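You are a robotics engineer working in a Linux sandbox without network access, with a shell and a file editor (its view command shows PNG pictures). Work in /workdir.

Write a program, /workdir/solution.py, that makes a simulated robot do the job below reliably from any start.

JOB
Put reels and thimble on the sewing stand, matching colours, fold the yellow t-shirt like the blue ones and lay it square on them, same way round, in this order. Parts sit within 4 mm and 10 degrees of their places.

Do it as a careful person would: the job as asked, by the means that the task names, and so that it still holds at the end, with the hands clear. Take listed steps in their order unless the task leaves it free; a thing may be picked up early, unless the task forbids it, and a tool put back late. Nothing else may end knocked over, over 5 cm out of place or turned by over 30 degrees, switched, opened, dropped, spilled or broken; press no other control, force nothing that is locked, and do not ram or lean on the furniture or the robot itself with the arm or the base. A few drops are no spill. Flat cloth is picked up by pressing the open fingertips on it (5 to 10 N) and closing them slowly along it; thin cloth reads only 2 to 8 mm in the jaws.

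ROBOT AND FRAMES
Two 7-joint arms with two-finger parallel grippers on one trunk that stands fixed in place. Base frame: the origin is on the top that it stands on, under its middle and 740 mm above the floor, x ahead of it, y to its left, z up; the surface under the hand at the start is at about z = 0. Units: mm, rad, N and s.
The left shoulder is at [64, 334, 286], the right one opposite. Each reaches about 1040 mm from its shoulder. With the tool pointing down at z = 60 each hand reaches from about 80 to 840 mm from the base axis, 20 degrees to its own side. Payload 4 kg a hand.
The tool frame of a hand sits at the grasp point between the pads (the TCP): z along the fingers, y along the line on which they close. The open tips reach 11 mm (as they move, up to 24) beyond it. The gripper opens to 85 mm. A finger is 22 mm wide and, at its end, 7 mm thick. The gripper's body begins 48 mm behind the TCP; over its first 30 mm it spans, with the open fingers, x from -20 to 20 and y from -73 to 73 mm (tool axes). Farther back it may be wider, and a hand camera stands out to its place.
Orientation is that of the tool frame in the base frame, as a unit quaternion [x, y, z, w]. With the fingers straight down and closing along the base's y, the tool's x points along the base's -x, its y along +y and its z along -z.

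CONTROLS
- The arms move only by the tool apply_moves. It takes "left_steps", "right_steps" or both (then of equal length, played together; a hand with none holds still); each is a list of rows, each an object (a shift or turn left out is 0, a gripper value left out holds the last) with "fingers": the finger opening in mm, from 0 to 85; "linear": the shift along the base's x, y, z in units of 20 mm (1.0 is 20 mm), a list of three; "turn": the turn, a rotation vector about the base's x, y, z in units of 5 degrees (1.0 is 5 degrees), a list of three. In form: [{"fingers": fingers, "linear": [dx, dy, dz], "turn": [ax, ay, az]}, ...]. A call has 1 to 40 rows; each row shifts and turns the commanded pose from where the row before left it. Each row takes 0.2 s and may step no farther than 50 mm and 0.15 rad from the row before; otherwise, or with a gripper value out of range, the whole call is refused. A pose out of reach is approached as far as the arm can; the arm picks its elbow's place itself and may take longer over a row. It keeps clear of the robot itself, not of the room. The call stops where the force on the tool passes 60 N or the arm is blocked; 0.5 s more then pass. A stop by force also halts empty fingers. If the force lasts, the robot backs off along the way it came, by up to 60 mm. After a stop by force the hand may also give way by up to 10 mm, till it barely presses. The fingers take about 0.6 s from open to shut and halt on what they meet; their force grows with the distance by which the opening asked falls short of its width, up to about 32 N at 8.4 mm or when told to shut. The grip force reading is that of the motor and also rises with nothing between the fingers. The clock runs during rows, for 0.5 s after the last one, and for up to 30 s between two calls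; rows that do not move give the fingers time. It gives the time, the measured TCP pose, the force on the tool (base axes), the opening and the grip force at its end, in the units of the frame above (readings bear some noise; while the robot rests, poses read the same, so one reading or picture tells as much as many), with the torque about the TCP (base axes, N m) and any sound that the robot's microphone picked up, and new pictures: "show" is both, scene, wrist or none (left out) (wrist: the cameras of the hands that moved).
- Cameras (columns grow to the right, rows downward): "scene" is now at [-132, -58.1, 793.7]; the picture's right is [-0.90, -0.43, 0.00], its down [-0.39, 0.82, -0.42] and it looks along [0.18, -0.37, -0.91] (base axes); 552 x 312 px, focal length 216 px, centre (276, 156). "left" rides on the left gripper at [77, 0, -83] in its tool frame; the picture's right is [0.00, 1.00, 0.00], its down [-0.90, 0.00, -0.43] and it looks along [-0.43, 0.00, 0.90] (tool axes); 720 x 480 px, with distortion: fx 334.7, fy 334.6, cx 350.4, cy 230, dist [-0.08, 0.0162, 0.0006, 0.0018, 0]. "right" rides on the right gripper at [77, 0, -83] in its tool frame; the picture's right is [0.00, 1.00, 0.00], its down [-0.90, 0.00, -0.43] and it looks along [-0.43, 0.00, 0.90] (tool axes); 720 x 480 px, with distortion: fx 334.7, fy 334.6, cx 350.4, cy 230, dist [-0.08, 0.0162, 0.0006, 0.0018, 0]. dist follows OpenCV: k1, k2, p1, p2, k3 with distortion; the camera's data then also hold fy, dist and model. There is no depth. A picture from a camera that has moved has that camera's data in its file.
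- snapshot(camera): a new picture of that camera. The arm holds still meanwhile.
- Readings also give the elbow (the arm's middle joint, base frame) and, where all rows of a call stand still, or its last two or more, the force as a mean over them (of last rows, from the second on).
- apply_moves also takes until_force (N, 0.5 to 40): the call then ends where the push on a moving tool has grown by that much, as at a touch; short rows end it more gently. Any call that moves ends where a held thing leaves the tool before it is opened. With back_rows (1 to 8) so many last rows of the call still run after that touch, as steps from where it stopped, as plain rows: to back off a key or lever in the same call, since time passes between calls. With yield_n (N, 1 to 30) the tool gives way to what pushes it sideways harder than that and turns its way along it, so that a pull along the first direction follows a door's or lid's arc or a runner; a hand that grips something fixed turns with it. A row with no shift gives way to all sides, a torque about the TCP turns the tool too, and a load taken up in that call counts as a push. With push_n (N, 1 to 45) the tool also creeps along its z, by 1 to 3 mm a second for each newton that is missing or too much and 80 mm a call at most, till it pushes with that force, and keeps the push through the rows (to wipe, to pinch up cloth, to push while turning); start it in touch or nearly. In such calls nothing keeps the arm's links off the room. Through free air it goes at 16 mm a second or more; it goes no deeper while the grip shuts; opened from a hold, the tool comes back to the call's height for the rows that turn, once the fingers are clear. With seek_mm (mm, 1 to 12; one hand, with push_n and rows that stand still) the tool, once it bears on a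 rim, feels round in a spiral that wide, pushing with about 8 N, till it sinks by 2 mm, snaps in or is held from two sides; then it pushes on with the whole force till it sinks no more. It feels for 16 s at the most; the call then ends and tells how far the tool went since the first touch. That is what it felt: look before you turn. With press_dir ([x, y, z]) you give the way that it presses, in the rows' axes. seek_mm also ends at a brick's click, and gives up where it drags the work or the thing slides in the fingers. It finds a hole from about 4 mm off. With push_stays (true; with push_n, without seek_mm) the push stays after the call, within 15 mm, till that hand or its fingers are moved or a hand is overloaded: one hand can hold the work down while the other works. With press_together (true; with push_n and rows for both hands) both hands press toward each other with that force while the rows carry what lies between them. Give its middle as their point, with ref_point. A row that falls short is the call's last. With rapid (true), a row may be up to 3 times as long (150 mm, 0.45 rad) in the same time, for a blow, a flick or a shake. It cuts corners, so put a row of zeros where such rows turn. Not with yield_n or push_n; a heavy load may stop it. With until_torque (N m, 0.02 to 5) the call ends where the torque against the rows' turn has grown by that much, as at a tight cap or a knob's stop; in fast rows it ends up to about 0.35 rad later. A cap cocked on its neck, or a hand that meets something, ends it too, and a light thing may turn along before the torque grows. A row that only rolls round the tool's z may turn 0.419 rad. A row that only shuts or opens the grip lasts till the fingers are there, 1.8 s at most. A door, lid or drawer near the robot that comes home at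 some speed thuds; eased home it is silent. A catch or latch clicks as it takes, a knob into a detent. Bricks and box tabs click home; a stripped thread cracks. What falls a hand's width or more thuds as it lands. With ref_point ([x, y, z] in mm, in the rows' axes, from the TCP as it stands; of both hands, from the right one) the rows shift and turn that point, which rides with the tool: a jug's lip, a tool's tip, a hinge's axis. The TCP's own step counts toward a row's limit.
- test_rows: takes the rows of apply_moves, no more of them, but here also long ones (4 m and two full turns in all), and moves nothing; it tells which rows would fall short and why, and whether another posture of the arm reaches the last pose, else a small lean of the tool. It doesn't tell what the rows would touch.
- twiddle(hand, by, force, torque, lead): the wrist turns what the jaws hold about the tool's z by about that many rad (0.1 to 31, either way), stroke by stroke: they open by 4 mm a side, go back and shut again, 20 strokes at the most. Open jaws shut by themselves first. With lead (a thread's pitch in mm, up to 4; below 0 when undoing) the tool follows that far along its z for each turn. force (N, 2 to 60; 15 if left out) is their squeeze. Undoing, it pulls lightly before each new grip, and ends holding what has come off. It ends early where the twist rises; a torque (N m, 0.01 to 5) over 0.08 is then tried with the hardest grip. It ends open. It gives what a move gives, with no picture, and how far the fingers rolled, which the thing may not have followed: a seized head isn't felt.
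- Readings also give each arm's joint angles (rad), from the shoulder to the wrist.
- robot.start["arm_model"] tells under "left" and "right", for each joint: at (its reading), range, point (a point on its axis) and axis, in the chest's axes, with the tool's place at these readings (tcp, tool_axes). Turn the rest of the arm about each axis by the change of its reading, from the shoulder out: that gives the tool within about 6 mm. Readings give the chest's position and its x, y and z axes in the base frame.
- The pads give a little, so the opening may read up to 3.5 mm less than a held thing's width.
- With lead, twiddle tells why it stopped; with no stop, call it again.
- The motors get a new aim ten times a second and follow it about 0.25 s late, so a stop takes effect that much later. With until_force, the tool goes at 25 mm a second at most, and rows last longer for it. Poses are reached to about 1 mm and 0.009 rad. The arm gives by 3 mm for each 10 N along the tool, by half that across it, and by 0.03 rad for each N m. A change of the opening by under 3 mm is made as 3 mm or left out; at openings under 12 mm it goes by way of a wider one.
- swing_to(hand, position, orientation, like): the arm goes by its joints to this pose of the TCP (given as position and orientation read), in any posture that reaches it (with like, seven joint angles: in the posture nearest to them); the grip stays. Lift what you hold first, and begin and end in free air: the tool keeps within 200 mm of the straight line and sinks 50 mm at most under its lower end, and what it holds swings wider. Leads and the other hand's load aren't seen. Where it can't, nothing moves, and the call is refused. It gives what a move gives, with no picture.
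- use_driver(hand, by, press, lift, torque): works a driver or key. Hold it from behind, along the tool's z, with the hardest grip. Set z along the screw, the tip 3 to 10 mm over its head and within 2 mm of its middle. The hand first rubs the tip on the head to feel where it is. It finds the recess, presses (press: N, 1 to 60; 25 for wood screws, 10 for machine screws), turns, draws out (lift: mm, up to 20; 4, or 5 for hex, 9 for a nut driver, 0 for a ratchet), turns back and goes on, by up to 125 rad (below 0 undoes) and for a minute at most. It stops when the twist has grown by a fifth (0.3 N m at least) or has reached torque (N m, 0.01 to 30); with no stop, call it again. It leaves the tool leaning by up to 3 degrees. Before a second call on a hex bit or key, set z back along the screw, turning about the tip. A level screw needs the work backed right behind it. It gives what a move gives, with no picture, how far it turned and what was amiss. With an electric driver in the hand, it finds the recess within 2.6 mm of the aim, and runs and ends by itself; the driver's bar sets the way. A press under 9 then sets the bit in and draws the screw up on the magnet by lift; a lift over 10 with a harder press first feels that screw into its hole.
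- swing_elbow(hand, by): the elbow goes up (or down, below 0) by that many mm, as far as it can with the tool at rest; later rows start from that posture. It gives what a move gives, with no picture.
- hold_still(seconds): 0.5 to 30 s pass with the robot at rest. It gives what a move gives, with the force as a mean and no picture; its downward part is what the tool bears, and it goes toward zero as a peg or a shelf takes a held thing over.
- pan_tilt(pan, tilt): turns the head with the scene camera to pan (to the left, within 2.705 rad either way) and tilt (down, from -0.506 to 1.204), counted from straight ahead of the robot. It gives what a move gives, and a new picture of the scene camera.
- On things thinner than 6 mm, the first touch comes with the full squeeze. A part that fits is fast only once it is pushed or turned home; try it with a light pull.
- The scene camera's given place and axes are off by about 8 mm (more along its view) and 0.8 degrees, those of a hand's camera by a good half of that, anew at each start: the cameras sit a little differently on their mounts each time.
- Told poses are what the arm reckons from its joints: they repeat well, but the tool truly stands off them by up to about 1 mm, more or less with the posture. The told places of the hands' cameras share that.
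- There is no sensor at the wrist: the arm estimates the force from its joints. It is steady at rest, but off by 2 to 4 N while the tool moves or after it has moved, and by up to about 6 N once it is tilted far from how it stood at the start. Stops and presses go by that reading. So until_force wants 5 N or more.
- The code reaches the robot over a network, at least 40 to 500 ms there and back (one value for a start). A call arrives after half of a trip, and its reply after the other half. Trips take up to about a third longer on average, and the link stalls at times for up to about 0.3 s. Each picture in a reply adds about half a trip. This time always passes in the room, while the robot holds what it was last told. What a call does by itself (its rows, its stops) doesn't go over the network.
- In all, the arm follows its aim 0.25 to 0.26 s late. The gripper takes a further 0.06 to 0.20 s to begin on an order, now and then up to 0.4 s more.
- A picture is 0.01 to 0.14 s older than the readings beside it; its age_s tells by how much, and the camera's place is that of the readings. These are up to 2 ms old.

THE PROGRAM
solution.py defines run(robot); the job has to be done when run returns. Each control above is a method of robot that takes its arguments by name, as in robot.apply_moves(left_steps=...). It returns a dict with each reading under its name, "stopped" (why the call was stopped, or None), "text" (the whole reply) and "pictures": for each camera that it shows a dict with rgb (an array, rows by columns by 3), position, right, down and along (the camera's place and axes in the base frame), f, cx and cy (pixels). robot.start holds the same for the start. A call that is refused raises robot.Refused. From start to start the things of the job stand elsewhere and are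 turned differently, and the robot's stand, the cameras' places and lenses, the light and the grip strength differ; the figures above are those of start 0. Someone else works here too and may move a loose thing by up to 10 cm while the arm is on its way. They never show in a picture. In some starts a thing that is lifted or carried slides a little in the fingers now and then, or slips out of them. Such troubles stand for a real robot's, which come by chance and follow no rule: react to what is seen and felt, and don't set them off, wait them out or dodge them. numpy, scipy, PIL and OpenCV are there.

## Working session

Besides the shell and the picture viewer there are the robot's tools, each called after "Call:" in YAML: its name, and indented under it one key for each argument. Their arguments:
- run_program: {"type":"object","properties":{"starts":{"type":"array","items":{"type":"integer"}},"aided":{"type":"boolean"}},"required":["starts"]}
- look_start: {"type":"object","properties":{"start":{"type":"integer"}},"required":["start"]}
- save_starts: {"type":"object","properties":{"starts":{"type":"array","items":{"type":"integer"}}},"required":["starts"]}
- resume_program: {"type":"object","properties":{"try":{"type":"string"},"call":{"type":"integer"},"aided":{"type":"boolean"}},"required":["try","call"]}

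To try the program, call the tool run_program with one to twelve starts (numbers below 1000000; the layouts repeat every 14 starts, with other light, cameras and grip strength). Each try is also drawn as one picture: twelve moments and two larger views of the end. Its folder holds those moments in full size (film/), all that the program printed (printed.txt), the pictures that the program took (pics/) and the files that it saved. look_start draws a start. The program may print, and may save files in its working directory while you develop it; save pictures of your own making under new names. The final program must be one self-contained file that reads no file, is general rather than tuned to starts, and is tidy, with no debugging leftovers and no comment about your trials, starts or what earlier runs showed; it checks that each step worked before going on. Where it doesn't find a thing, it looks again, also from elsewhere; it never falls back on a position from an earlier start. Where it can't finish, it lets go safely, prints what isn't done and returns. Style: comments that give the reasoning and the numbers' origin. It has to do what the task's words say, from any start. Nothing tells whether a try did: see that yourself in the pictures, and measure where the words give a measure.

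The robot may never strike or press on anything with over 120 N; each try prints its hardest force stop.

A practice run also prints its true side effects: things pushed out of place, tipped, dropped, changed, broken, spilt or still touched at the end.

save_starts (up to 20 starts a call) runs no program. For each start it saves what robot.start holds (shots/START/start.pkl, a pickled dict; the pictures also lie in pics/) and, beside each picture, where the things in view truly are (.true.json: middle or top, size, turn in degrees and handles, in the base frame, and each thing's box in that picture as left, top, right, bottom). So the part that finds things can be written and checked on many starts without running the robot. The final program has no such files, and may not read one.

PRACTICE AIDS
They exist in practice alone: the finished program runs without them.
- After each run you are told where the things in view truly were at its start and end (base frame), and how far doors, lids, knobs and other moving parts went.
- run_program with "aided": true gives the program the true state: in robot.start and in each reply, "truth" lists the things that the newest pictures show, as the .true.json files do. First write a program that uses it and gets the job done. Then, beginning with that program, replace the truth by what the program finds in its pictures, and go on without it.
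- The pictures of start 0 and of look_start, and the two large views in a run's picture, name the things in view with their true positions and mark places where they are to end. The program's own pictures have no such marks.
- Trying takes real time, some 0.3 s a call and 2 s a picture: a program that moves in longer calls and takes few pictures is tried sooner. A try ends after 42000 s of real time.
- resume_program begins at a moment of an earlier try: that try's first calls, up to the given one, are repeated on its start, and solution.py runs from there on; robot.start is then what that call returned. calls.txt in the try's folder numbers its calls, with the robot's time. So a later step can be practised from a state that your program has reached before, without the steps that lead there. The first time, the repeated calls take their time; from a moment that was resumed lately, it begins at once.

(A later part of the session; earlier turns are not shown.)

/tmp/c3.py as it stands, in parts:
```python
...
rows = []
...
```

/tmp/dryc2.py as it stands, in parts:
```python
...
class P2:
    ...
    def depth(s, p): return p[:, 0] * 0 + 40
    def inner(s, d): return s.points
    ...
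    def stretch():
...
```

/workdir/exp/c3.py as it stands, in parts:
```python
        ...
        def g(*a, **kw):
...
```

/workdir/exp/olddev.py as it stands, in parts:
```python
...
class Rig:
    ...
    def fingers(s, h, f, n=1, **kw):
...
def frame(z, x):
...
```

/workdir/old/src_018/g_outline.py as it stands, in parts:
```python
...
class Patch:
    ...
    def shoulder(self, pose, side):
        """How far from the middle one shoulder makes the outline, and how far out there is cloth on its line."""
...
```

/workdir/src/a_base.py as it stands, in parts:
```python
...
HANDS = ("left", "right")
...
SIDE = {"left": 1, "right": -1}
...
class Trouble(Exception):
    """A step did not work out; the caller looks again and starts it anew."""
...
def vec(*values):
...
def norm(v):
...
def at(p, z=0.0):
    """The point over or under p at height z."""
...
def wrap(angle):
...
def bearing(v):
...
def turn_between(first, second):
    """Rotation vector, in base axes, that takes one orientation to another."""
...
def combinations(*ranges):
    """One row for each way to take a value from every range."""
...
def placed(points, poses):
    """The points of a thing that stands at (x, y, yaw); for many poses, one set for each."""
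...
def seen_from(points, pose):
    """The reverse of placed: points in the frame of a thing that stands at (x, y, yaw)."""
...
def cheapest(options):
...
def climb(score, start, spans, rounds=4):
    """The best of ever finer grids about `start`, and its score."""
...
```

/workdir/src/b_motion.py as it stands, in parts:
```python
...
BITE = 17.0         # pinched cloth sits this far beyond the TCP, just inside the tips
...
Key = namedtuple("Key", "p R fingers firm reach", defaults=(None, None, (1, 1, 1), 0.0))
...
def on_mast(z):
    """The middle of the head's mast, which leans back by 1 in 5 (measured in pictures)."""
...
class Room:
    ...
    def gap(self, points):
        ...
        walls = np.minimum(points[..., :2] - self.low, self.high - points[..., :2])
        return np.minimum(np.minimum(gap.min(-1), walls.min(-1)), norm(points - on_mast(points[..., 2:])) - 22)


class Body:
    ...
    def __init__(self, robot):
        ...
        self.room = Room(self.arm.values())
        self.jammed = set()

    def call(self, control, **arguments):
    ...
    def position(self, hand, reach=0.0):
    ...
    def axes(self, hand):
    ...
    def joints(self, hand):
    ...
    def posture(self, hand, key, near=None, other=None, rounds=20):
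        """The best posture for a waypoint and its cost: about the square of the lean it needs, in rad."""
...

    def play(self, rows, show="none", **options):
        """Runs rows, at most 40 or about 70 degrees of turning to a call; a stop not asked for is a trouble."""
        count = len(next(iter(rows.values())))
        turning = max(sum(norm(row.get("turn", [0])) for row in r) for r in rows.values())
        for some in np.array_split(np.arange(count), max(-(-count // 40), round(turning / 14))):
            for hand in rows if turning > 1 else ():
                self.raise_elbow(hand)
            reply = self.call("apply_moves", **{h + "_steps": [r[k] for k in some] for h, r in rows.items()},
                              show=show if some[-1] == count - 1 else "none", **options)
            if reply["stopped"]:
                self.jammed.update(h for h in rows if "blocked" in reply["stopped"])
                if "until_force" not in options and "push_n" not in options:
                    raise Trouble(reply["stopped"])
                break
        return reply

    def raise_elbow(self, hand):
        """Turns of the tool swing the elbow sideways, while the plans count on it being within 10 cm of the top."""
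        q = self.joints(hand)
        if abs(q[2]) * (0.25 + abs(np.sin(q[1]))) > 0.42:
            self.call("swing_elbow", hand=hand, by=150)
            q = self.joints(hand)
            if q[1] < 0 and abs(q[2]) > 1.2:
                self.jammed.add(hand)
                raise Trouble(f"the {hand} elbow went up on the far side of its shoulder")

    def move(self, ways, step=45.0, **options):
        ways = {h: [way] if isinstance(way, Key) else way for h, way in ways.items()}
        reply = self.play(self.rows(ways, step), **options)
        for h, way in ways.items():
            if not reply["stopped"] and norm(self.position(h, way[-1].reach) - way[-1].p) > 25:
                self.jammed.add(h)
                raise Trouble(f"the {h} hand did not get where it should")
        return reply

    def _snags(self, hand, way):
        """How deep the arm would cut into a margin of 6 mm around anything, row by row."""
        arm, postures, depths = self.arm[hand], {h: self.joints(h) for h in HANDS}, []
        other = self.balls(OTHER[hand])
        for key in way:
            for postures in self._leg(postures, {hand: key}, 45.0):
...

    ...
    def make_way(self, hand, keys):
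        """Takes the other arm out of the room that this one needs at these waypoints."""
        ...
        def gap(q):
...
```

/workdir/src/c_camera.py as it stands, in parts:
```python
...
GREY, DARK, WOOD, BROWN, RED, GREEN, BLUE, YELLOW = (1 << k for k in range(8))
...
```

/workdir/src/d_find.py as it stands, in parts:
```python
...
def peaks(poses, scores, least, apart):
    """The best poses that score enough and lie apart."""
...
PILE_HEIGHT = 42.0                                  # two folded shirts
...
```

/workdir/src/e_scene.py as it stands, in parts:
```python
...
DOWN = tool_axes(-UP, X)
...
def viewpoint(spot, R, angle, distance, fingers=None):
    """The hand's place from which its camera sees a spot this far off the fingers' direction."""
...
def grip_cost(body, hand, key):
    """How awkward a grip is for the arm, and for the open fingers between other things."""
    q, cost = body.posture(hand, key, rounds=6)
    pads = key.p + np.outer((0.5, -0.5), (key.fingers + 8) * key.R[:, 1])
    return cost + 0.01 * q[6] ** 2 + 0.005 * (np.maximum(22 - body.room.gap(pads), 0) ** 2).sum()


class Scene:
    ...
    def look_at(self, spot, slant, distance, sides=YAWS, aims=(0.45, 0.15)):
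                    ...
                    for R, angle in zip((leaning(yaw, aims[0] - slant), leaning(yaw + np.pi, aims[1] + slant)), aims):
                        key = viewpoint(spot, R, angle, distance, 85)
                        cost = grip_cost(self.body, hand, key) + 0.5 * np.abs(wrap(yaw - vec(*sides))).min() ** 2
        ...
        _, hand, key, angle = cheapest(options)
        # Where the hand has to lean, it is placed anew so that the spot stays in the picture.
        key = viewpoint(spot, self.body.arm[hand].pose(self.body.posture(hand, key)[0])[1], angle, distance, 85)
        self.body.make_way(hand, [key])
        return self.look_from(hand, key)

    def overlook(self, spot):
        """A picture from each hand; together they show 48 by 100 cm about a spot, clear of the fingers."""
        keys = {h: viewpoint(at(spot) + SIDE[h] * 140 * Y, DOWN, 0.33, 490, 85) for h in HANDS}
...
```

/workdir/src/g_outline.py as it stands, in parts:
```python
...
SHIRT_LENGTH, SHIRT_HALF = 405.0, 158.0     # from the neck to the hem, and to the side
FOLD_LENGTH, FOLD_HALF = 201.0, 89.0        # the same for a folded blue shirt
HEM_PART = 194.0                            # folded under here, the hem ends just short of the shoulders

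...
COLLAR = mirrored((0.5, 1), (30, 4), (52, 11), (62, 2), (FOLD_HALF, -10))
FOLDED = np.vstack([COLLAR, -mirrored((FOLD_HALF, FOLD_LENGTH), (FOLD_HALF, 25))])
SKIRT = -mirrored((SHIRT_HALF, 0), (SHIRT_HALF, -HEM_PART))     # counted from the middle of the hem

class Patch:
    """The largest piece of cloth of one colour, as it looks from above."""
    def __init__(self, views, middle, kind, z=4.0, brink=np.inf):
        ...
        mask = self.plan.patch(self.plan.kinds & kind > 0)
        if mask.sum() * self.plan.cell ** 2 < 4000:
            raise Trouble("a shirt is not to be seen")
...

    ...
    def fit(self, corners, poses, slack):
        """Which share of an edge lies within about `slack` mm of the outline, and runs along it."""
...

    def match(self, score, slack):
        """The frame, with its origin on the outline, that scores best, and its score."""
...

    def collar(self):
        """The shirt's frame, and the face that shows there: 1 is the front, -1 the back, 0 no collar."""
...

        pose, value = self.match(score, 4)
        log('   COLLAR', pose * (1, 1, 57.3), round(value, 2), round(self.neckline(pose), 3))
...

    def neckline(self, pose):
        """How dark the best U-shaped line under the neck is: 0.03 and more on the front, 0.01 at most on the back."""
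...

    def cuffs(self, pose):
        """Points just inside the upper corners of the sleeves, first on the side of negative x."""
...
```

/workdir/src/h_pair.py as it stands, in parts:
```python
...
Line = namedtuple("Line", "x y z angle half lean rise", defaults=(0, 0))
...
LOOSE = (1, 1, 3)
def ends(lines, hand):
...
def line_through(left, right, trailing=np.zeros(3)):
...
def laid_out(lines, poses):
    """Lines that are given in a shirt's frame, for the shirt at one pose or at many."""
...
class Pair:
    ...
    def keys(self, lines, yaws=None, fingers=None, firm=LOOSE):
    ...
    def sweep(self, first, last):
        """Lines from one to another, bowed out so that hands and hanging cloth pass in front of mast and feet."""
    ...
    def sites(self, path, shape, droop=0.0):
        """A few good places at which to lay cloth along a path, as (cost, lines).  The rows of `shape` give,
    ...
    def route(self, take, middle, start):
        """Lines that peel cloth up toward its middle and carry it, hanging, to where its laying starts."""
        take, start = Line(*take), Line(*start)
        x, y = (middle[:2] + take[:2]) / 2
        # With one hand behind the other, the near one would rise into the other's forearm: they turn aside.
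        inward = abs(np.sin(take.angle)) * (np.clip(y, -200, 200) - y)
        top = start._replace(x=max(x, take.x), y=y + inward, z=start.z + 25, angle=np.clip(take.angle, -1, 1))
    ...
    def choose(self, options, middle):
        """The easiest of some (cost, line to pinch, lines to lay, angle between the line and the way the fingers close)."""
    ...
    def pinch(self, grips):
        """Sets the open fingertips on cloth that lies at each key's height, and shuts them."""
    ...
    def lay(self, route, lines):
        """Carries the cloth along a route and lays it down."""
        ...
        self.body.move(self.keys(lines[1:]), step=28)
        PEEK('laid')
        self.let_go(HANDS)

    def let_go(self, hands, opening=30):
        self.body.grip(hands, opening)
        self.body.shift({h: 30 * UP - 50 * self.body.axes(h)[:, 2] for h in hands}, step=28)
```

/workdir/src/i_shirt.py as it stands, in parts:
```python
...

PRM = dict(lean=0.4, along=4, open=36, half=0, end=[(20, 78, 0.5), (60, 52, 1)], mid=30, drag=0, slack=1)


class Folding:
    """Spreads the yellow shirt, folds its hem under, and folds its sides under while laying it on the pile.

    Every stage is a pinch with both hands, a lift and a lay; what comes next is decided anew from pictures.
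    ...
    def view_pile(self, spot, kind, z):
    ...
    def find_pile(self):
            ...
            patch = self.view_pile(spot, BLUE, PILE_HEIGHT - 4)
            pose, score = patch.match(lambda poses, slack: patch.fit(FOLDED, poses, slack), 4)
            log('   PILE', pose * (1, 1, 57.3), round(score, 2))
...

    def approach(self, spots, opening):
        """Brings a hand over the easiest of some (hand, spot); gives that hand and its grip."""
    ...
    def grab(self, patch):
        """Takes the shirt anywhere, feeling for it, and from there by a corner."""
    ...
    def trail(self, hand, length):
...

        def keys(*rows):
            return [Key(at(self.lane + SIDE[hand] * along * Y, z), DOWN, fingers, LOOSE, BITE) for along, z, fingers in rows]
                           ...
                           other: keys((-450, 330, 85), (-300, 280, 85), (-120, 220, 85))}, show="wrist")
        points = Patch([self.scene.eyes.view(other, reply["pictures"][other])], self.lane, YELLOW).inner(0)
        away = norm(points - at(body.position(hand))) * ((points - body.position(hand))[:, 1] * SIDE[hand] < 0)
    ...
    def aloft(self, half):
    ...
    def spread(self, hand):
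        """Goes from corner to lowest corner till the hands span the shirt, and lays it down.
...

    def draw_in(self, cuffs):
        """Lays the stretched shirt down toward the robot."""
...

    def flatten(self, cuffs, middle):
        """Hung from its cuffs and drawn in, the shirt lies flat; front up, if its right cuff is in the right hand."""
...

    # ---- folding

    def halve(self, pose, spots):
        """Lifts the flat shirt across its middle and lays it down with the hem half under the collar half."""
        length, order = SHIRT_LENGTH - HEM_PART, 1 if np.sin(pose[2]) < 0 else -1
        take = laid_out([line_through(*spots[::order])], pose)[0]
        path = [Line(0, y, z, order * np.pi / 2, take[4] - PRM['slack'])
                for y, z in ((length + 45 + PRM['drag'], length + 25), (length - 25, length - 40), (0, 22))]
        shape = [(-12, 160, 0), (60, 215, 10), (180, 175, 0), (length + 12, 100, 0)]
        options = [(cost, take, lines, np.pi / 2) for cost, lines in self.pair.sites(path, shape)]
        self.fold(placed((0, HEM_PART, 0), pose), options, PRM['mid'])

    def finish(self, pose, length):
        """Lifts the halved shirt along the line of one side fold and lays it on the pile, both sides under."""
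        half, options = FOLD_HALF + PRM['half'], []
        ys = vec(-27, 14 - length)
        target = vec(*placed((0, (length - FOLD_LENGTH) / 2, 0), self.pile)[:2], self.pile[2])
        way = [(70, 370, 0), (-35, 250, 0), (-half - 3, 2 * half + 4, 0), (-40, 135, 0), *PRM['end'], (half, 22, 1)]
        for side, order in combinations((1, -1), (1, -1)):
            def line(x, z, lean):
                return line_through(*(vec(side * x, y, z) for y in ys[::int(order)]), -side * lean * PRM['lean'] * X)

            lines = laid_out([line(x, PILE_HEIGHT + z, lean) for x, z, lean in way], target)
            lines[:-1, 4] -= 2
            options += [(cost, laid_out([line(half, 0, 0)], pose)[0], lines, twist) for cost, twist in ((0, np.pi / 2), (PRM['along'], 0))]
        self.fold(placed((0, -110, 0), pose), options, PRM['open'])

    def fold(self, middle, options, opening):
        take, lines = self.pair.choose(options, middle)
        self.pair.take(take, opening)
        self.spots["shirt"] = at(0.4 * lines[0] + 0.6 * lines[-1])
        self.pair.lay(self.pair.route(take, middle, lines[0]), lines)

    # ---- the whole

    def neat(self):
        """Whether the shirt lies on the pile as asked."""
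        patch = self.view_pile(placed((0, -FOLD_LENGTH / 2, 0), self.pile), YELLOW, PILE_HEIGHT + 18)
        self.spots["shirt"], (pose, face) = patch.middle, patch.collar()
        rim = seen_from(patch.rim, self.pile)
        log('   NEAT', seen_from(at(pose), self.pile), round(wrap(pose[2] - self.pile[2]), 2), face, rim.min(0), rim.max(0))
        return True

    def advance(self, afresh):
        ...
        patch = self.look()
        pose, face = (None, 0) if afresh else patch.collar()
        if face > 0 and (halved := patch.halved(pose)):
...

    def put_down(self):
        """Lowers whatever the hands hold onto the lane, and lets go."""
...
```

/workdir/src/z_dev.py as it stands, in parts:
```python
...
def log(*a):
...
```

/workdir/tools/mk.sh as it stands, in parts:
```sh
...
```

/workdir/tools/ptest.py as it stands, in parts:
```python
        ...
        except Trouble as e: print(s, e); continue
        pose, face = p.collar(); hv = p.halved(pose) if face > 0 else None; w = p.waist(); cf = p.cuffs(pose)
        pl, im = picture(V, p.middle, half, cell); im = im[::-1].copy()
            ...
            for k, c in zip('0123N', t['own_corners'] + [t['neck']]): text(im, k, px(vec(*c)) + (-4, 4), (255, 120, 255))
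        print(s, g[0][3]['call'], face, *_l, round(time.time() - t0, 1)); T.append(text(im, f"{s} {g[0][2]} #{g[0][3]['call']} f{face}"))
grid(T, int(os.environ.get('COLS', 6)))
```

```bash
cd /workdir && cat > tools/sub.py <<'EOF'
def sub(path, old, new):
    path = path if path.startswith(('/', 'tools', 'exp')) else 'src/' + path + '.py'
    s = open(path).read()
    assert s.count(old) == 1, (path, s.count(old), old[:80])
    open(path, 'w').write(s.replace(old, new))
def between(path, first, last, new):
    """replace from `first` up to (not including) `last`; last=None: to the end"""
    path = path if path.startswith(('/', 'tools', 'exp')) else 'src/' + path + '.py'
    s = open(path).read()
    assert s.count(first) == 1, (path, s.count(first), first)
    a = s.index(first); b = len(s) if last is None else s.index(last, a + 1)
    open(path, 'w').write(s[:a] + new + s[b:])
EOF
cat > /tmp/e1.py <<'EOF'
exec(open('/workdir/tools/sub.py').read())
sub('b_motion', 'on_mast(points[..., 2:])) - 22)', 'on_mast(points[..., 2:])) - 28)')
sub('b_motion', '        self.jammed = set()\n', '        self.jammed, self.missed = set(), {h: [] for h in HANDS}\n')
between('b_motion', '    def play(self', '    def _snags', '''    def play(self, rows, show="none", **options):
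        """Runs rows, at most 40 or about 70 degrees of turning to a call; a stop not asked for is a trouble.
        The reply lists under "short" the hands that fell behind, which ends the rows too."""
        count = len(next(iter(rows.values())))
        turning = max(sum(norm(row.get("turn", [0])) for row in r) for r in rows.values())
        for some in np.array_split(np.arange(count), max(-(-count // 40), round(turning / 14))):
            for hand in rows if turning > 1 else ():
                self.raise_elbow(hand)
            aims = {h: self.position(h) + 20 * sum(vec(*r[k].get("linear", [0])) for k in some) for h, r in rows.items()}
            reply = self.call("apply_moves", **{h + "_steps": [r[k] for k in some] for h, r in rows.items()},
                              show=show if some[-1] == count - 1 else "none", **options)
            short = [h for h in rows if norm(self.position(h) - aims[h]) > 25]
            if reply["stopped"]:
                self.jammed.update(h for h in rows if "blocked" in reply["stopped"])
                if "until_force" not in options and "push_n" not in options:
                    raise Trouble(reply["stopped"])
            if reply["stopped"] or short:
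                break
        return {**reply, "short": short}

    def raise_elbow(self, hand, limit=0.42):
        """Turns of the tool swing the elbow sideways, while the plans count on it being within 10 cm of the top."""
        q = self.joints(hand)
        if abs(q[2]) * (0.25 + abs(np.sin(q[1]))) > limit:
            self.call("swing_elbow", hand=hand, by=150)
            q = self.joints(hand)
            if q[1] < 0 and abs(q[2]) > 1.2:
                self.jammed.add(hand)
                raise Trouble(f"the {hand} elbow went up on the far side of its shoulder")

    def move(self, ways, step=45.0, **options):
        """Takes each hand through its waypoints.  If one falls behind, an elbow may be in its way."""
        ways = {h: [way] if isinstance(way, Key) else way for h, way in ways.items()}
        for elbows in ((), HANDS):
            for hand in elbows:
                self.raise_elbow(hand, 0.12)
            reply = self.play(self.rows(ways, step), **options)
            if not reply["short"]:
                return reply
        for hand in reply["short"]:
            self.jammed.add(hand)
            self.missed[hand].append(ways[hand][-1].p)
        raise Trouble(f"the {hand} hand did not get where it should")

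''')
sub('e_scene', '''    pads = key.p + np.outer''', '''    cost += 2 * sum(norm(p - key.p) < 60 for p in body.missed[hand])
    pads = key.p + np.outer''')
between('e_scene', '                        key = viewpoint(spot, R, angle, distance, 85)', '        self.body.make_way(hand, [key])', '''                        # Where the hand has to lean, it is placed anew so that the spot stays in the picture.
                        q, cost = self.body.posture(hand, viewpoint(spot, R, angle, distance), rounds=8)
                        key = viewpoint(spot, self.body.arm[hand].pose(q)[1], angle, distance, 85)
                        cost += grip_cost(self.body, hand, key) + 0.5 * np.abs(wrap(yaw - vec(*sides))).min() ** 2
                        options.append((cost + 0.02 * norm(turn_between(self.body.axes(hand), R)), hand, key))
        _, hand, key = cheapest(options)
''')

sub('g_outline', 'HEM_PART = 194.0 ', 'HEM_PART = 210.0 ')
sub('g_outline', '(SHIRT_HALF, -HEM_PART))     #', '(SHIRT_HALF, -180))          #')
sub('g_outline', '''        if mask.sum() * self.plan.cell ** 2 < 4000:''', '''        self.area = mask.sum() * self.plan.cell ** 2
        if self.area < 4000:''')
between('g_outline', '    def match(self', '    def collar', '''    def matches(self, score, slack, yaws=(0, 2 * np.pi)):
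        """The frames, with their origins on the outline, that score best, and their scores; the best comes first."""
        poses = np.array([(*p[:2], yaw) for p in self.rim[::len(self.rim) // 300 + 1] for yaw in np.arange(*yaws, 0.08)])
        seeds = peaks(poses, score(poses, 1.8 * slack), -1, 25)[:6]
        return sorted((climb(lambda trials: score(trials, slack), seed, (7, 7, 0.08)) for seed in seeds), key=lambda fit: -fit[1])

''')
between('g_outline', '        pose, value = self.match(score, 4)', '    def neckline', '''        fits = self.matches(score, 4)
        log('   COLLAR', *[f'{p * (1, 1, 57.3)} {v:.2f} {self.neckline(p):.3f};' for p, v in fits if v > 0.55 or v == fits[0][1]])
        for pose, value in fits:
            if value > 0.55 and self.neckline(pose) > 0.025:
                return pose, 1
        return fits[0][0], -int(fits[0][1] > 0.8)  # without the neckline to bear it out, the outline has to fit closely

''')
between('g_outline', '    def cuffs(self', None, '''    def cuff(self, pose, side, free):
        """The free point next to the upper corner of one sleeve, or None if there is none beyond the shoulder."""
        points = self.inner(8)
        x, y, _ = seen_from(points, pose).T
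        outward = (side * x + 0.35 * y) * (y > -190) * free(points)
        return at(points[outward.argmax()]) if outward.max() > 135 else None

    def sleeve(self, free):
        """A guess at a sleeve.  Laid down by its diagonal, the shirt runs to a point at the hem, while at
        the other end a sleeve sticks out to the side."""
        rim, points = self.rim[::4], self.inner(8)
        first, last = rim[list(np.unravel_index(norm(rim[:, None] - rim).argmax(), (len(rim),) * 2))]
        along, aside, _ = seen_from(points, (*(first + last)[:2] / 2, bearing(last - first))).T
        along *= np.sign(along[np.abs(along) > norm(last - first) / 2 - 110].sum() + 1e-9)
        return at(points[np.argmax(along + 0.8 * np.abs(aside) + 1000 * free(points))])

    def waist(self):
        """If the body lies flat, hem away from the robot: the hem's frame, and points at both ends of the cross fold."""
        def score(poses, slack):
            return np.cbrt(np.prod([self.fit(SKIRT[k:k + 2], poses, slack) for k in range(3)], 0))

        pose, value = self.matches(score, 9, (0.7, 2.5))[0]
        log('   HEM', pose * (1, 1, 57.3), round(value, 2), self.area)
        if value < 0.55 or self.depth(placed(combinations((-135, 0, 135), (25, 120, 215), [0]), pose)).min() < 0:
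            return None
        spots = []
        for side in (-1, 1):
            hem, edge = self.depth(placed([[(side * 130, 12, 0)] * 5, [(side * 140, y, 0) for y in range(150, 200, 10)]], pose))
            spots.append((side * (140 + np.median(edge) - 13), 12 - hem[0] + HEM_PART, 0))
        return pose, np.array(spots)

    def halved(self, pose):
        """If the hem lies folded under, with a straight fold at the right length: the frame set square to that fold."""
        x, y, _ = seen_from(self.rim, pose).T
        fold = (np.abs(x) < 125) & (y < -130)
        if fold.sum() < 100:
            return None
        slope, offset = np.polyfit(x[fold], y[fold], 1)
        log('   HALVED', round(-offset), round(slope, 3), round(np.abs(y - slope * x - offset)[fold].max(), 1))
        if np.abs(y - slope * x - offset)[fold].max() > 10 or abs(slope) > 0.12 or not 192 < -offset < 224:
            return None
        return pose + (0, 0, slope)

    def span(self, pose, x):
        """The y of the upper and the lower edge along a line of a shirt's frame."""
        ys = np.arange(40.0, -270, -1)
        inside = ys[self.depth(placed(combinations([x], ys, [0]), pose)) > 0]
        if len(inside) < 150:
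            raise Trouble("the shirt does not lie as it should")
        return inside[0], inside[-1]
''')

sub('h_pair', '''        PEEK('laid')
        self.let_go(HANDS)
''', '''        PEEK('laid')
        self.let_go(HANDS)
        here = self.line()
        if abs(here.angle) > 0.8:
            # One behind the other, neither hand could leave by itself.
            way = self.sweep(here._replace(z=200, half=max(here.half, 120)), Line(max(here.x, 300), here.y, 300, 0, 150))
            self.body.move({h: [Key(ends(line, h), DOWN, None, LOOSE, BITE) for line in way[len(way) // 2 - 1:]] for h in HANDS})
''')

between('i_shirt', 'PRM = dict(', '\n\nclass Folding', '''PRM = dict(lean=0.4, along=4, open=36, half=82, end=[(20, 78, 0.5), (60, 52, 1)], mid=33, drag=40, slack=2, top=30, mode='G', peak=(-100, 195, 0), last=22)
''')
sub('i_shirt', 'patch.match(lambda poses, slack: patch.fit(FOLDED, poses, slack), 4)', 'patch.matches(lambda poses, slack: patch.fit(FOLDED, poses, slack), 4)[0]')
sub('i_shirt', '''    def approach(self, spots, opening):''', '''    def free(self, points):
        """Whether cloth can be pinched there: on the flat of the top, with room for the fingers."""
        return (self.scene.table.inside(points) > 8) & (self.body.room.gap(points) > 28)

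    def approach(self, spots, opening):''')
between('i_shirt', '        def keys(*rows):', '        points = Patch([self', '''        def keys(*rows, ahead=0):
            return [Key(at(self.lane + ahead * X + SIDE[hand] * along * Y, z), DOWN, fingers, LOOSE, BITE) for along, z, fingers in rows]

        self.spots["shirt"] = self.lane
        if body.position(hand)[2] < 200 and norm(at(body.position(hand) - self.lane) * (3, 1, 0)) > 330:
            body.move({hand: Key(at(body.position(hand), 260), None, None, LOOSE)})  # or it would sweep over other things
        body.move({hand: keys((40, max(length - 170, 240), None)), other: keys((-200, 240, None), ahead=25)})
        reply = body.move({hand: keys((-200, length + 30, None), (40, length - 110, None), (270, 170, None)),
                           other: keys((-450, 330, 85), (-300, 280, 85), (-120, 220, 85), ahead=50)}, show="wrist")
''')
sub('i_shirt', '''    def draw_in(self, cuffs):''', '''    def spread_from(self, spots):
        hand, key = self.approach(spots, 30)
        self.pair.pinch({hand: key})
        self.spread(hand)

    def draw_in(self, cuffs):''')
between('i_shirt', '    def flatten(self', '    # ---- folding\n\n    def halve', '''    def flatten(self, patch, pose, face):
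        """Hung from its cuffs and drawn in, the shirt lies flat; front up, if its right cuff is in the right hand."""
        pair = self.pair
        cuffs = {h: cuff for h in HANDS if (cuff := patch.cuff(pose, face * SIDE[h], self.free)) is not None}
        if not cuffs:
            raise Trouble("neither sleeve lies free")
        take = line_through(*cuffs.values()) if len(cuffs) == 2 else None
        log('   CUFFS', cuffs, take and round(take.angle, 2))
        if not take or abs(take.angle) > 1.7 or take.half < 150:
            # The arms would have to cross.  Hung from one cuff, though, the shirt offers the other hand its other side.
            return self.spread_from(cuffs.items())
        take, lines = pair.choose([(0, vec(*take), np.array([self.aloft(take.half - 5)]), 0)], patch.middle)
        pair.take(take, 30)
        self.body.move(pair.keys(pair.route(take, patch.middle, lines[0])))
        return self.draw_in(cuffs=True) if self.stretch() > 370 else self.spread("left")

''')
between('i_shirt', '    def halve(self', '    # ---- the whole', '''    def halve(self, pose, spots):
        """Lifts the flat shirt across its middle and lays it down with the hem half under the collar half."""
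        order = 1 if np.sin(pose[2]) < 0 else -1
        take = laid_out([line_through(*spots[::order])], pose)[0]
        path = [Line(0, y, z, order * np.pi / 2, take[4] - PRM['slack'])
                for y, z in ((HEM_PART + 45 + PRM['drag'], HEM_PART + 25), (HEM_PART - 25, HEM_PART - 40), (0, 22))]
        shape = [(-12, 160, 0), (60, 215, 10), (180, 175, 0), (HEM_PART, 100, 0)]
        middle = placed((0, HEM_PART, 0), pose)
        take, lines = self.pair.choose([(cost, take, lines, np.pi / 2) for cost, lines in self.pair.sites(path, shape)], middle)
        self.pair.take(take, PRM['mid'])
        self.spots["shirt"] = at(0.33 * lines[0] + 0.67 * lines[-1])
        self.pair.lay(self.pair.route(take, middle, lines[0]), lines)

    def tuck(self, patch, pose, z, sides, start):
        """Pinches the halved shirt, which lies at height z, along the easier of the side folds, and lays it
        on the pile with that side under.  Tells which side it was."""
        half, options, middle = PRM['half'], [], placed((0, -110, 0), pose)
        way = [*start, (-40, 135, 0), *PRM['end'], (half, PRM['last'], 1)]
        for side, order in combinations(sides, (1, -1)):
            top, bottom = patch.span(pose, side * half)
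            target = pose if z else vec(*placed((0, -(bottom + FOLD_LENGTH) / 2, 0), self.pile)[:2], self.pile[2])

            def line(x, z, lean):
                spots = [vec(side * x, y, z) for y in (top - PRM['top'], bottom + 16)]
                return line_through(*spots[::int(order)], -side * lean * PRM['lean'] * X)

            lines = laid_out([line(x, PILE_HEIGHT + height, lean) for x, height, lean in way], target)
            lines[:-1, 4] -= 2
            options += [(cost, laid_out([line(half, z, 0)], pose)[0], lines, twist) for cost, twist in ((0, np.pi / 2), (PRM['along'], 0))]
        take, lines = self.pair.choose(options, None if z else middle)
        self.pair.take(take, PRM['open'])
        self.spots["shirt"] = self.spots["pile"]
        self.pair.lay(self.pair.route(take, None if z else middle, lines[0]), lines)
        return np.sign(seen_from(at(take), pose)[0])

    def on_pile(self):
        patch = self.view_pile(placed((0, -FOLD_LENGTH / 2, 0), self.pile), YELLOW, PILE_HEIGHT + 14)
        self.spots["shirt"] = patch.middle
        return patch, *patch.collar()

    def finish(self, patch, pose):
        if PRM['mode'] == 'D':
            return self.tuck(patch, pose, 0, (1, -1), [(150, 360, 0), (90, 272, 0), (-28, 258, 0), (-97, 187, 0)])
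        side = self.tuck(patch, pose, 0, (1, -1), [(-320, 330, 0), (-110, 190, 0)])
        patch, pose, face = self.on_pile()
        log('   FIRST', side, seen_from(at(pose), self.pile), round(wrap(pose[2] - self.pile[2]), 2), face)
        if norm(at(pose - self.pile)) > 30:
            pose = self.pile
        self.tuck(patch, vec(*pose[:2], self.pile[2]), PILE_HEIGHT, [-side], [(40, 90, 0), (-20, 155, 0), PRM['peak']])

''')
between('i_shirt', '        patch = self.view_pile(placed((0, -FOLD_LENGTH / 2, 0), self.pile), YELLOW, PILE_HEIGHT + 18)', '        rim = seen_from', '''        patch, pose, face = self.on_pile()
''')
between('i_shirt', '        pose, face = (None, 0) if afresh', '    def put_down', '''        if afresh or patch.area < 55000:    # a heap; the halved shirt covers 75000 square mm
            self.spread(self.grab(patch))
            return False
        pose, face = patch.collar()
        if face > 0 and (halved := patch.halved(pose)) is not None:
            self.find_pile()
            self.finish(patch, halved)
            return self.neat()
        if face >= 0 and (waist := patch.waist()):
            self.halve(*waist)
        elif face:
            self.flatten(patch, pose, face)
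        else:
            self.spread_from([(h, patch.sleeve(self.free)) for h in HANDS])
        return False

''')
sub('h_pair', '''        take, start = Line(*take), Line(*start)
''', '''        take, start = Line(*take), Line(*start)
        if middle is None:
            return [start]
''')
sub('tools/ptest.py', 'cf = p.cuffs(pose)', 'free = lambda P: P[:, 0] < g[0][3].get("brink", 1e9) - 28; cf = [c for c in (p.cuff(pose, sd, free) for sd in (-1, 1)) if c is not None]; hv = hv is not None and (hv, -p.span(hv, 0)[1])')
sub('tools/ptest.py', '        if w:\n', '        if not face and not w: cv2.circle(im, tuple(px(p.sleeve(free))), 4, (0, 0, 255), -1)\n        if w:\n')
sub('tools/ptest.py', "f{face}\"))", "f{face} {p.area/1000:.0f}\"))")
EOF
python3 /tmp/e1.py && tools/mk.sh exp/c3.py && time COLS=8 CELL=2.6 python3 tools/ptest.py 019 spread 0 1 2 3 4 6 7 8 9 10 11 | cut -c1-200
```

```text
built
0 152 1 COLLAR [ 371.4 -430.6  237.7] 1.10 0.042; [ 410.5 -326.7  259.8] 0.64 -0.006; [ 423.8 -220.9  269. ] 0.60 -0.005; HALVED 273 0.796 6.1 HEM [ 420.3 -326.    88.2] 0.27 102172.0 2.6
0 169 -1 COLLAR [ 339.2 -428.9  238.8] 1.00 0.001; [ 374.  -338.5  258.8] 0.71 0.002; [ 129.9 -386.9   93.5] 0.56 -0.001; [ 119.3 -140.4   96.2] 0.55 -0.000; HEM [ 384.1 -326.8   87. ] 0.32 94228.0 2.
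1 98 -1 COLLAR [ 298.8 -153.   312.3] 0.82 0.002; [220.8 -97.6 336.1] 0.59 -0.007; [ 347.5 -244.8  288.5] 0.58 0.002; HEM [ 354.4 -247.   105.1] 0.34 89000.0 2.3
1 122 0 COLLAR [ 113.8 -469.2   95.5] 0.66 0.002; [ 415.3 -262.4  271.1] 0.56 0.002; [ 411.  -389.4  267.6] 0.55 0.002; HEM [ 417.  -313.1   87.7] 0.87 106320.0 2.7
1 153 -1 COLLAR [ 282.3 -129.7  310.2] 1.07 -0.010; HEM [ 336.7 -223.7  102. ] 0.34 80184.0 1.9
1 211 -1 COLLAR [ 281.6 -128.9  313.6] 1.11 0.002; [210.5 -67.1 323.9] 0.77 -0.003; HEM [ 341.9 -220.1  106.8] 0.34 83396.0 2.3
1 246 -1 COLLAR [ 305.7 -122.6  308.1] 1.11 -0.002; [ 352.7 -213.   285.4] 0.60 -0.006; [ 121.2 -431.5   88.1] 0.55 -0.000; HEM [ 362.6 -218.9  100.7] 0.34 86712.0 2.4
2 104 -1 COLLAR [ 402.6 -362.5  260. ] 1.10 0.001; [ 403.7 -263.8  279.6] 0.63 -0.007; HEM [ 405.4 -257.   101.4] 0.28 82920.0 2.5
2 156 -1 COLLAR [ 346.9 -121.9  331.3] 1.06 0.002; [ 172.4 -229.5  109.6] 0.59 -0.003; HEM [ 435.9 -194.1  119.3] 0.32 95372.0 2.5
3 106 1 COLLAR [ 329.5 -225.7  327.8] 1.02 0.044; [ 238.4 -186.   344.8] 0.59 -0.007; HALVED 239 -0.726 5.3 HEM [ 411.8 -296.7  117.6] 0.41 88188.0 2.4
3 126 -1 COLLAR [ 456.  -432.5  248.8] 1.11 0.001; [ 221.1 -436.3  106.9] 0.58 -0.001; [ 139.9 -228.2  112.8] 0.56 -0.003; [ 401.3 -525.   227.4] 0.56 -0.002; HEM [ 478.2 -323.2   99.9] 0.33 106268.0 
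3 143 -1 COLLAR [ 363.5 -241.1  321.7] 1.07 0.003; [ 431.9 -322.   299.4] 0.56 -0.003; HEM [ 440.8 -322.2  113.5] 0.29 98040.0 2.8
3 208 1 COLLAR [ 355.2 -196.8  325.7] 1.08 0.045; [ 427.7 -272.4  299.5] 0.62 -0.003; HALVED 268 -0.856 5.8 HEM [ 435.7 -273.2  114.7] 0.3 94828.0 2.3
3 225 0 COLLAR [ 262.1 -594.7  118.2] 0.59 0.007; HEM [ 491.6 -325.6  105.8] 0.81 111196.0 2.9
3 264 1 COLLAR [ 341.  -231.8  336.5] 0.97 0.038; [ 270.6 -597.6  108.1] 0.58 0.006; HALVED 294 -0.883 17.3 HEM [ 409.5 -508.8   34.3] 0.41 107008.0 2.6
4 91 0 COLLAR [ 189.  -208.3  352.2] 0.68 -0.006; [ 263.2 -217.8  351.1] 0.60 -0.007; [ 321.  -565.9  119.2] 0.55 0.008; HEM [ 418.5 -268.6  124.9] 0.23 83940.0 3.1
4 121 -1 COLLAR [ 475.  -413.7  253.1] 1.06 0.003; HEM [ 486.6 -304.1  106.6] 0.33 110496.0 2.5
4 139 -1 COLLAR [ 354.7 -252.3  327.4] 0.91 0.003; [ 439.5 -337.3  302.3] 0.57 0.001; HEM [ 439.5 -323.   118.4] 0.3 85228.0 2.3
4 188 -1 COLLAR [ 402.2 -406.3  271.9] 0.98 -0.009; [ 317.  -559.9  123.2] 0.57 0.005; HEM [ 382.6 -298.8  115.5] 0.31 71792.0 2.9
6 119 0 COLLAR [ 403.5 -166.9  352.9] 0.57 -0.001; HEM [ 466.3 -320.2   86.8] 0.8 127696.0 3.1
6 176 -1 COLLAR [ 329.9 -162.4  304.4] 1.01 0.003; [ 370.8 -253.7  283.7] 0.62 0.001; [155.8 -81.6  88.9] 0.59 -0.003; HEM [ 378.4 -262.4   97.4] 0.32 84420.0 2.5
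7 149 0 COLLAR [237.9 489.4 327.3] 0.52 -0.002; HEM [285.4 282.   61.4] 0.26 70828.0 2.3
7 171 0 COLLAR [178.6 509.4 310.4] 0.56 -0.014; HEM [238.8 189.3  39.2] 0.31 71580.0 2.7
7 200 0 COLLAR [101.3 420.   88.4] 0.52 -0.007; HEM [240.  483.4 142. ] 0.26 75228.0 2.8
8 93 -1 COLLAR [ 283.7 -185.5  308.8] 1.07 0.019; [ 101.4 -148.3   92.7] 0.59 -0.003; HEM [ 340.4 -276.5   99. ] 0.34 84376.0 2.4
8 112 -1 COLLAR [ 317.6 -190.7  310.2] 1.12 0.004; [ 240.8 -128.2  331.3] 0.63 0.002; HEM [ 376.2 -286.3  101.2] 0.34 89628.0 2.4
9 112 0 COLLAR [ 382.7 -421.5  247.5] 0.66 0.005; HEM [ 395.9 -390.2   65.8] 0.23 77044.0 2.8
9 142 0 COLLAR [ 209.  -536.7   96.3] 0.49 -0.002; HEM [ 298.1 -209.   145.8] 0.28 77192.0 2.2
9 190 0 COLLAR [ 149.8 -241.5  112.1] 0.52 0.005; HEM [ 342.5 -446.3   56.6] 0.31 67976.0 3.2
10 158 -1 COLLAR [318.8 138.6 215.7] 1.07 0.004; [124.2 178.3 102.8] 0.80 -0.014; [119.3 285.4  81.7] 0.65 -0.009; HEM [332.  407.3 147.8] 0.28 104752.0 2.6
10 176 -1 COLLAR [238.3 106.8 212.1] 1.08 0.004; [314.6 175.1 231.7] 0.63 -0.002; [106.1 224.7  80.4] 0.61 -0.001; [138.2 409.7  80. ] 0.59 -0.003; HEM [322.8 176.1  58.4] 0.3 82916.0 3.5
10 194 -1 COLLAR [239.7 126.8 206.2] 1.01 0.004; [320.8 187.5 227.9] 0.55 -0.004; HEM [289.1 408.6 146.8] 0.39 87924.0 2.4
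10 213 -1 COLLAR [258.7 139.8 206.3] 1.07 -0.001; HEM [296.7 423.  148.3] 0.34 94584.0 2.4
10 244 -1 COLLAR [285.  124.4 210.6] 1.05 0.003; HEM [376.  196.   66.8] 0.33 90752.0 2.4
11 99 0 COLLAR [ 112.6 -401.6   93.4] 0.58 -0.002; [185.6 -75.8 323.6] 0.58 -0.002; HEM [ 254.  -121.5  141.8] 0.34 84116.0 2.3
11 136 0 COLLAR [186.8 -72.1 318.1] 0.56 0.000; HEM [ 248.6 -122.5  137.4] 0.33 72172.0 2.9
11 173 -1 COLLAR [ 209.8 -474.8  211.7] 0.91 0.012; [ 343.4 -332.9  234.6] 0.57 -0.002; [ 109.4 -387.7   82. ] 0.57 -0.003; HEM [ 295.5 -399.2   49.3] 0.37 78668.0 3.1
11 196 -1 COLLAR [ 343.9 -417.   226.1] 1.07 0.004; [ 260.3 -477.5  204. ] 0.65 -0.001; [ 118.7 -135.9   88.6] 0.57 -0.002; HEM [ 409.8 -326.7   77.2] 0.32 111076.0 2.9
real	1m45.138s
user	1m42.654s
sys	0m1.085s
```

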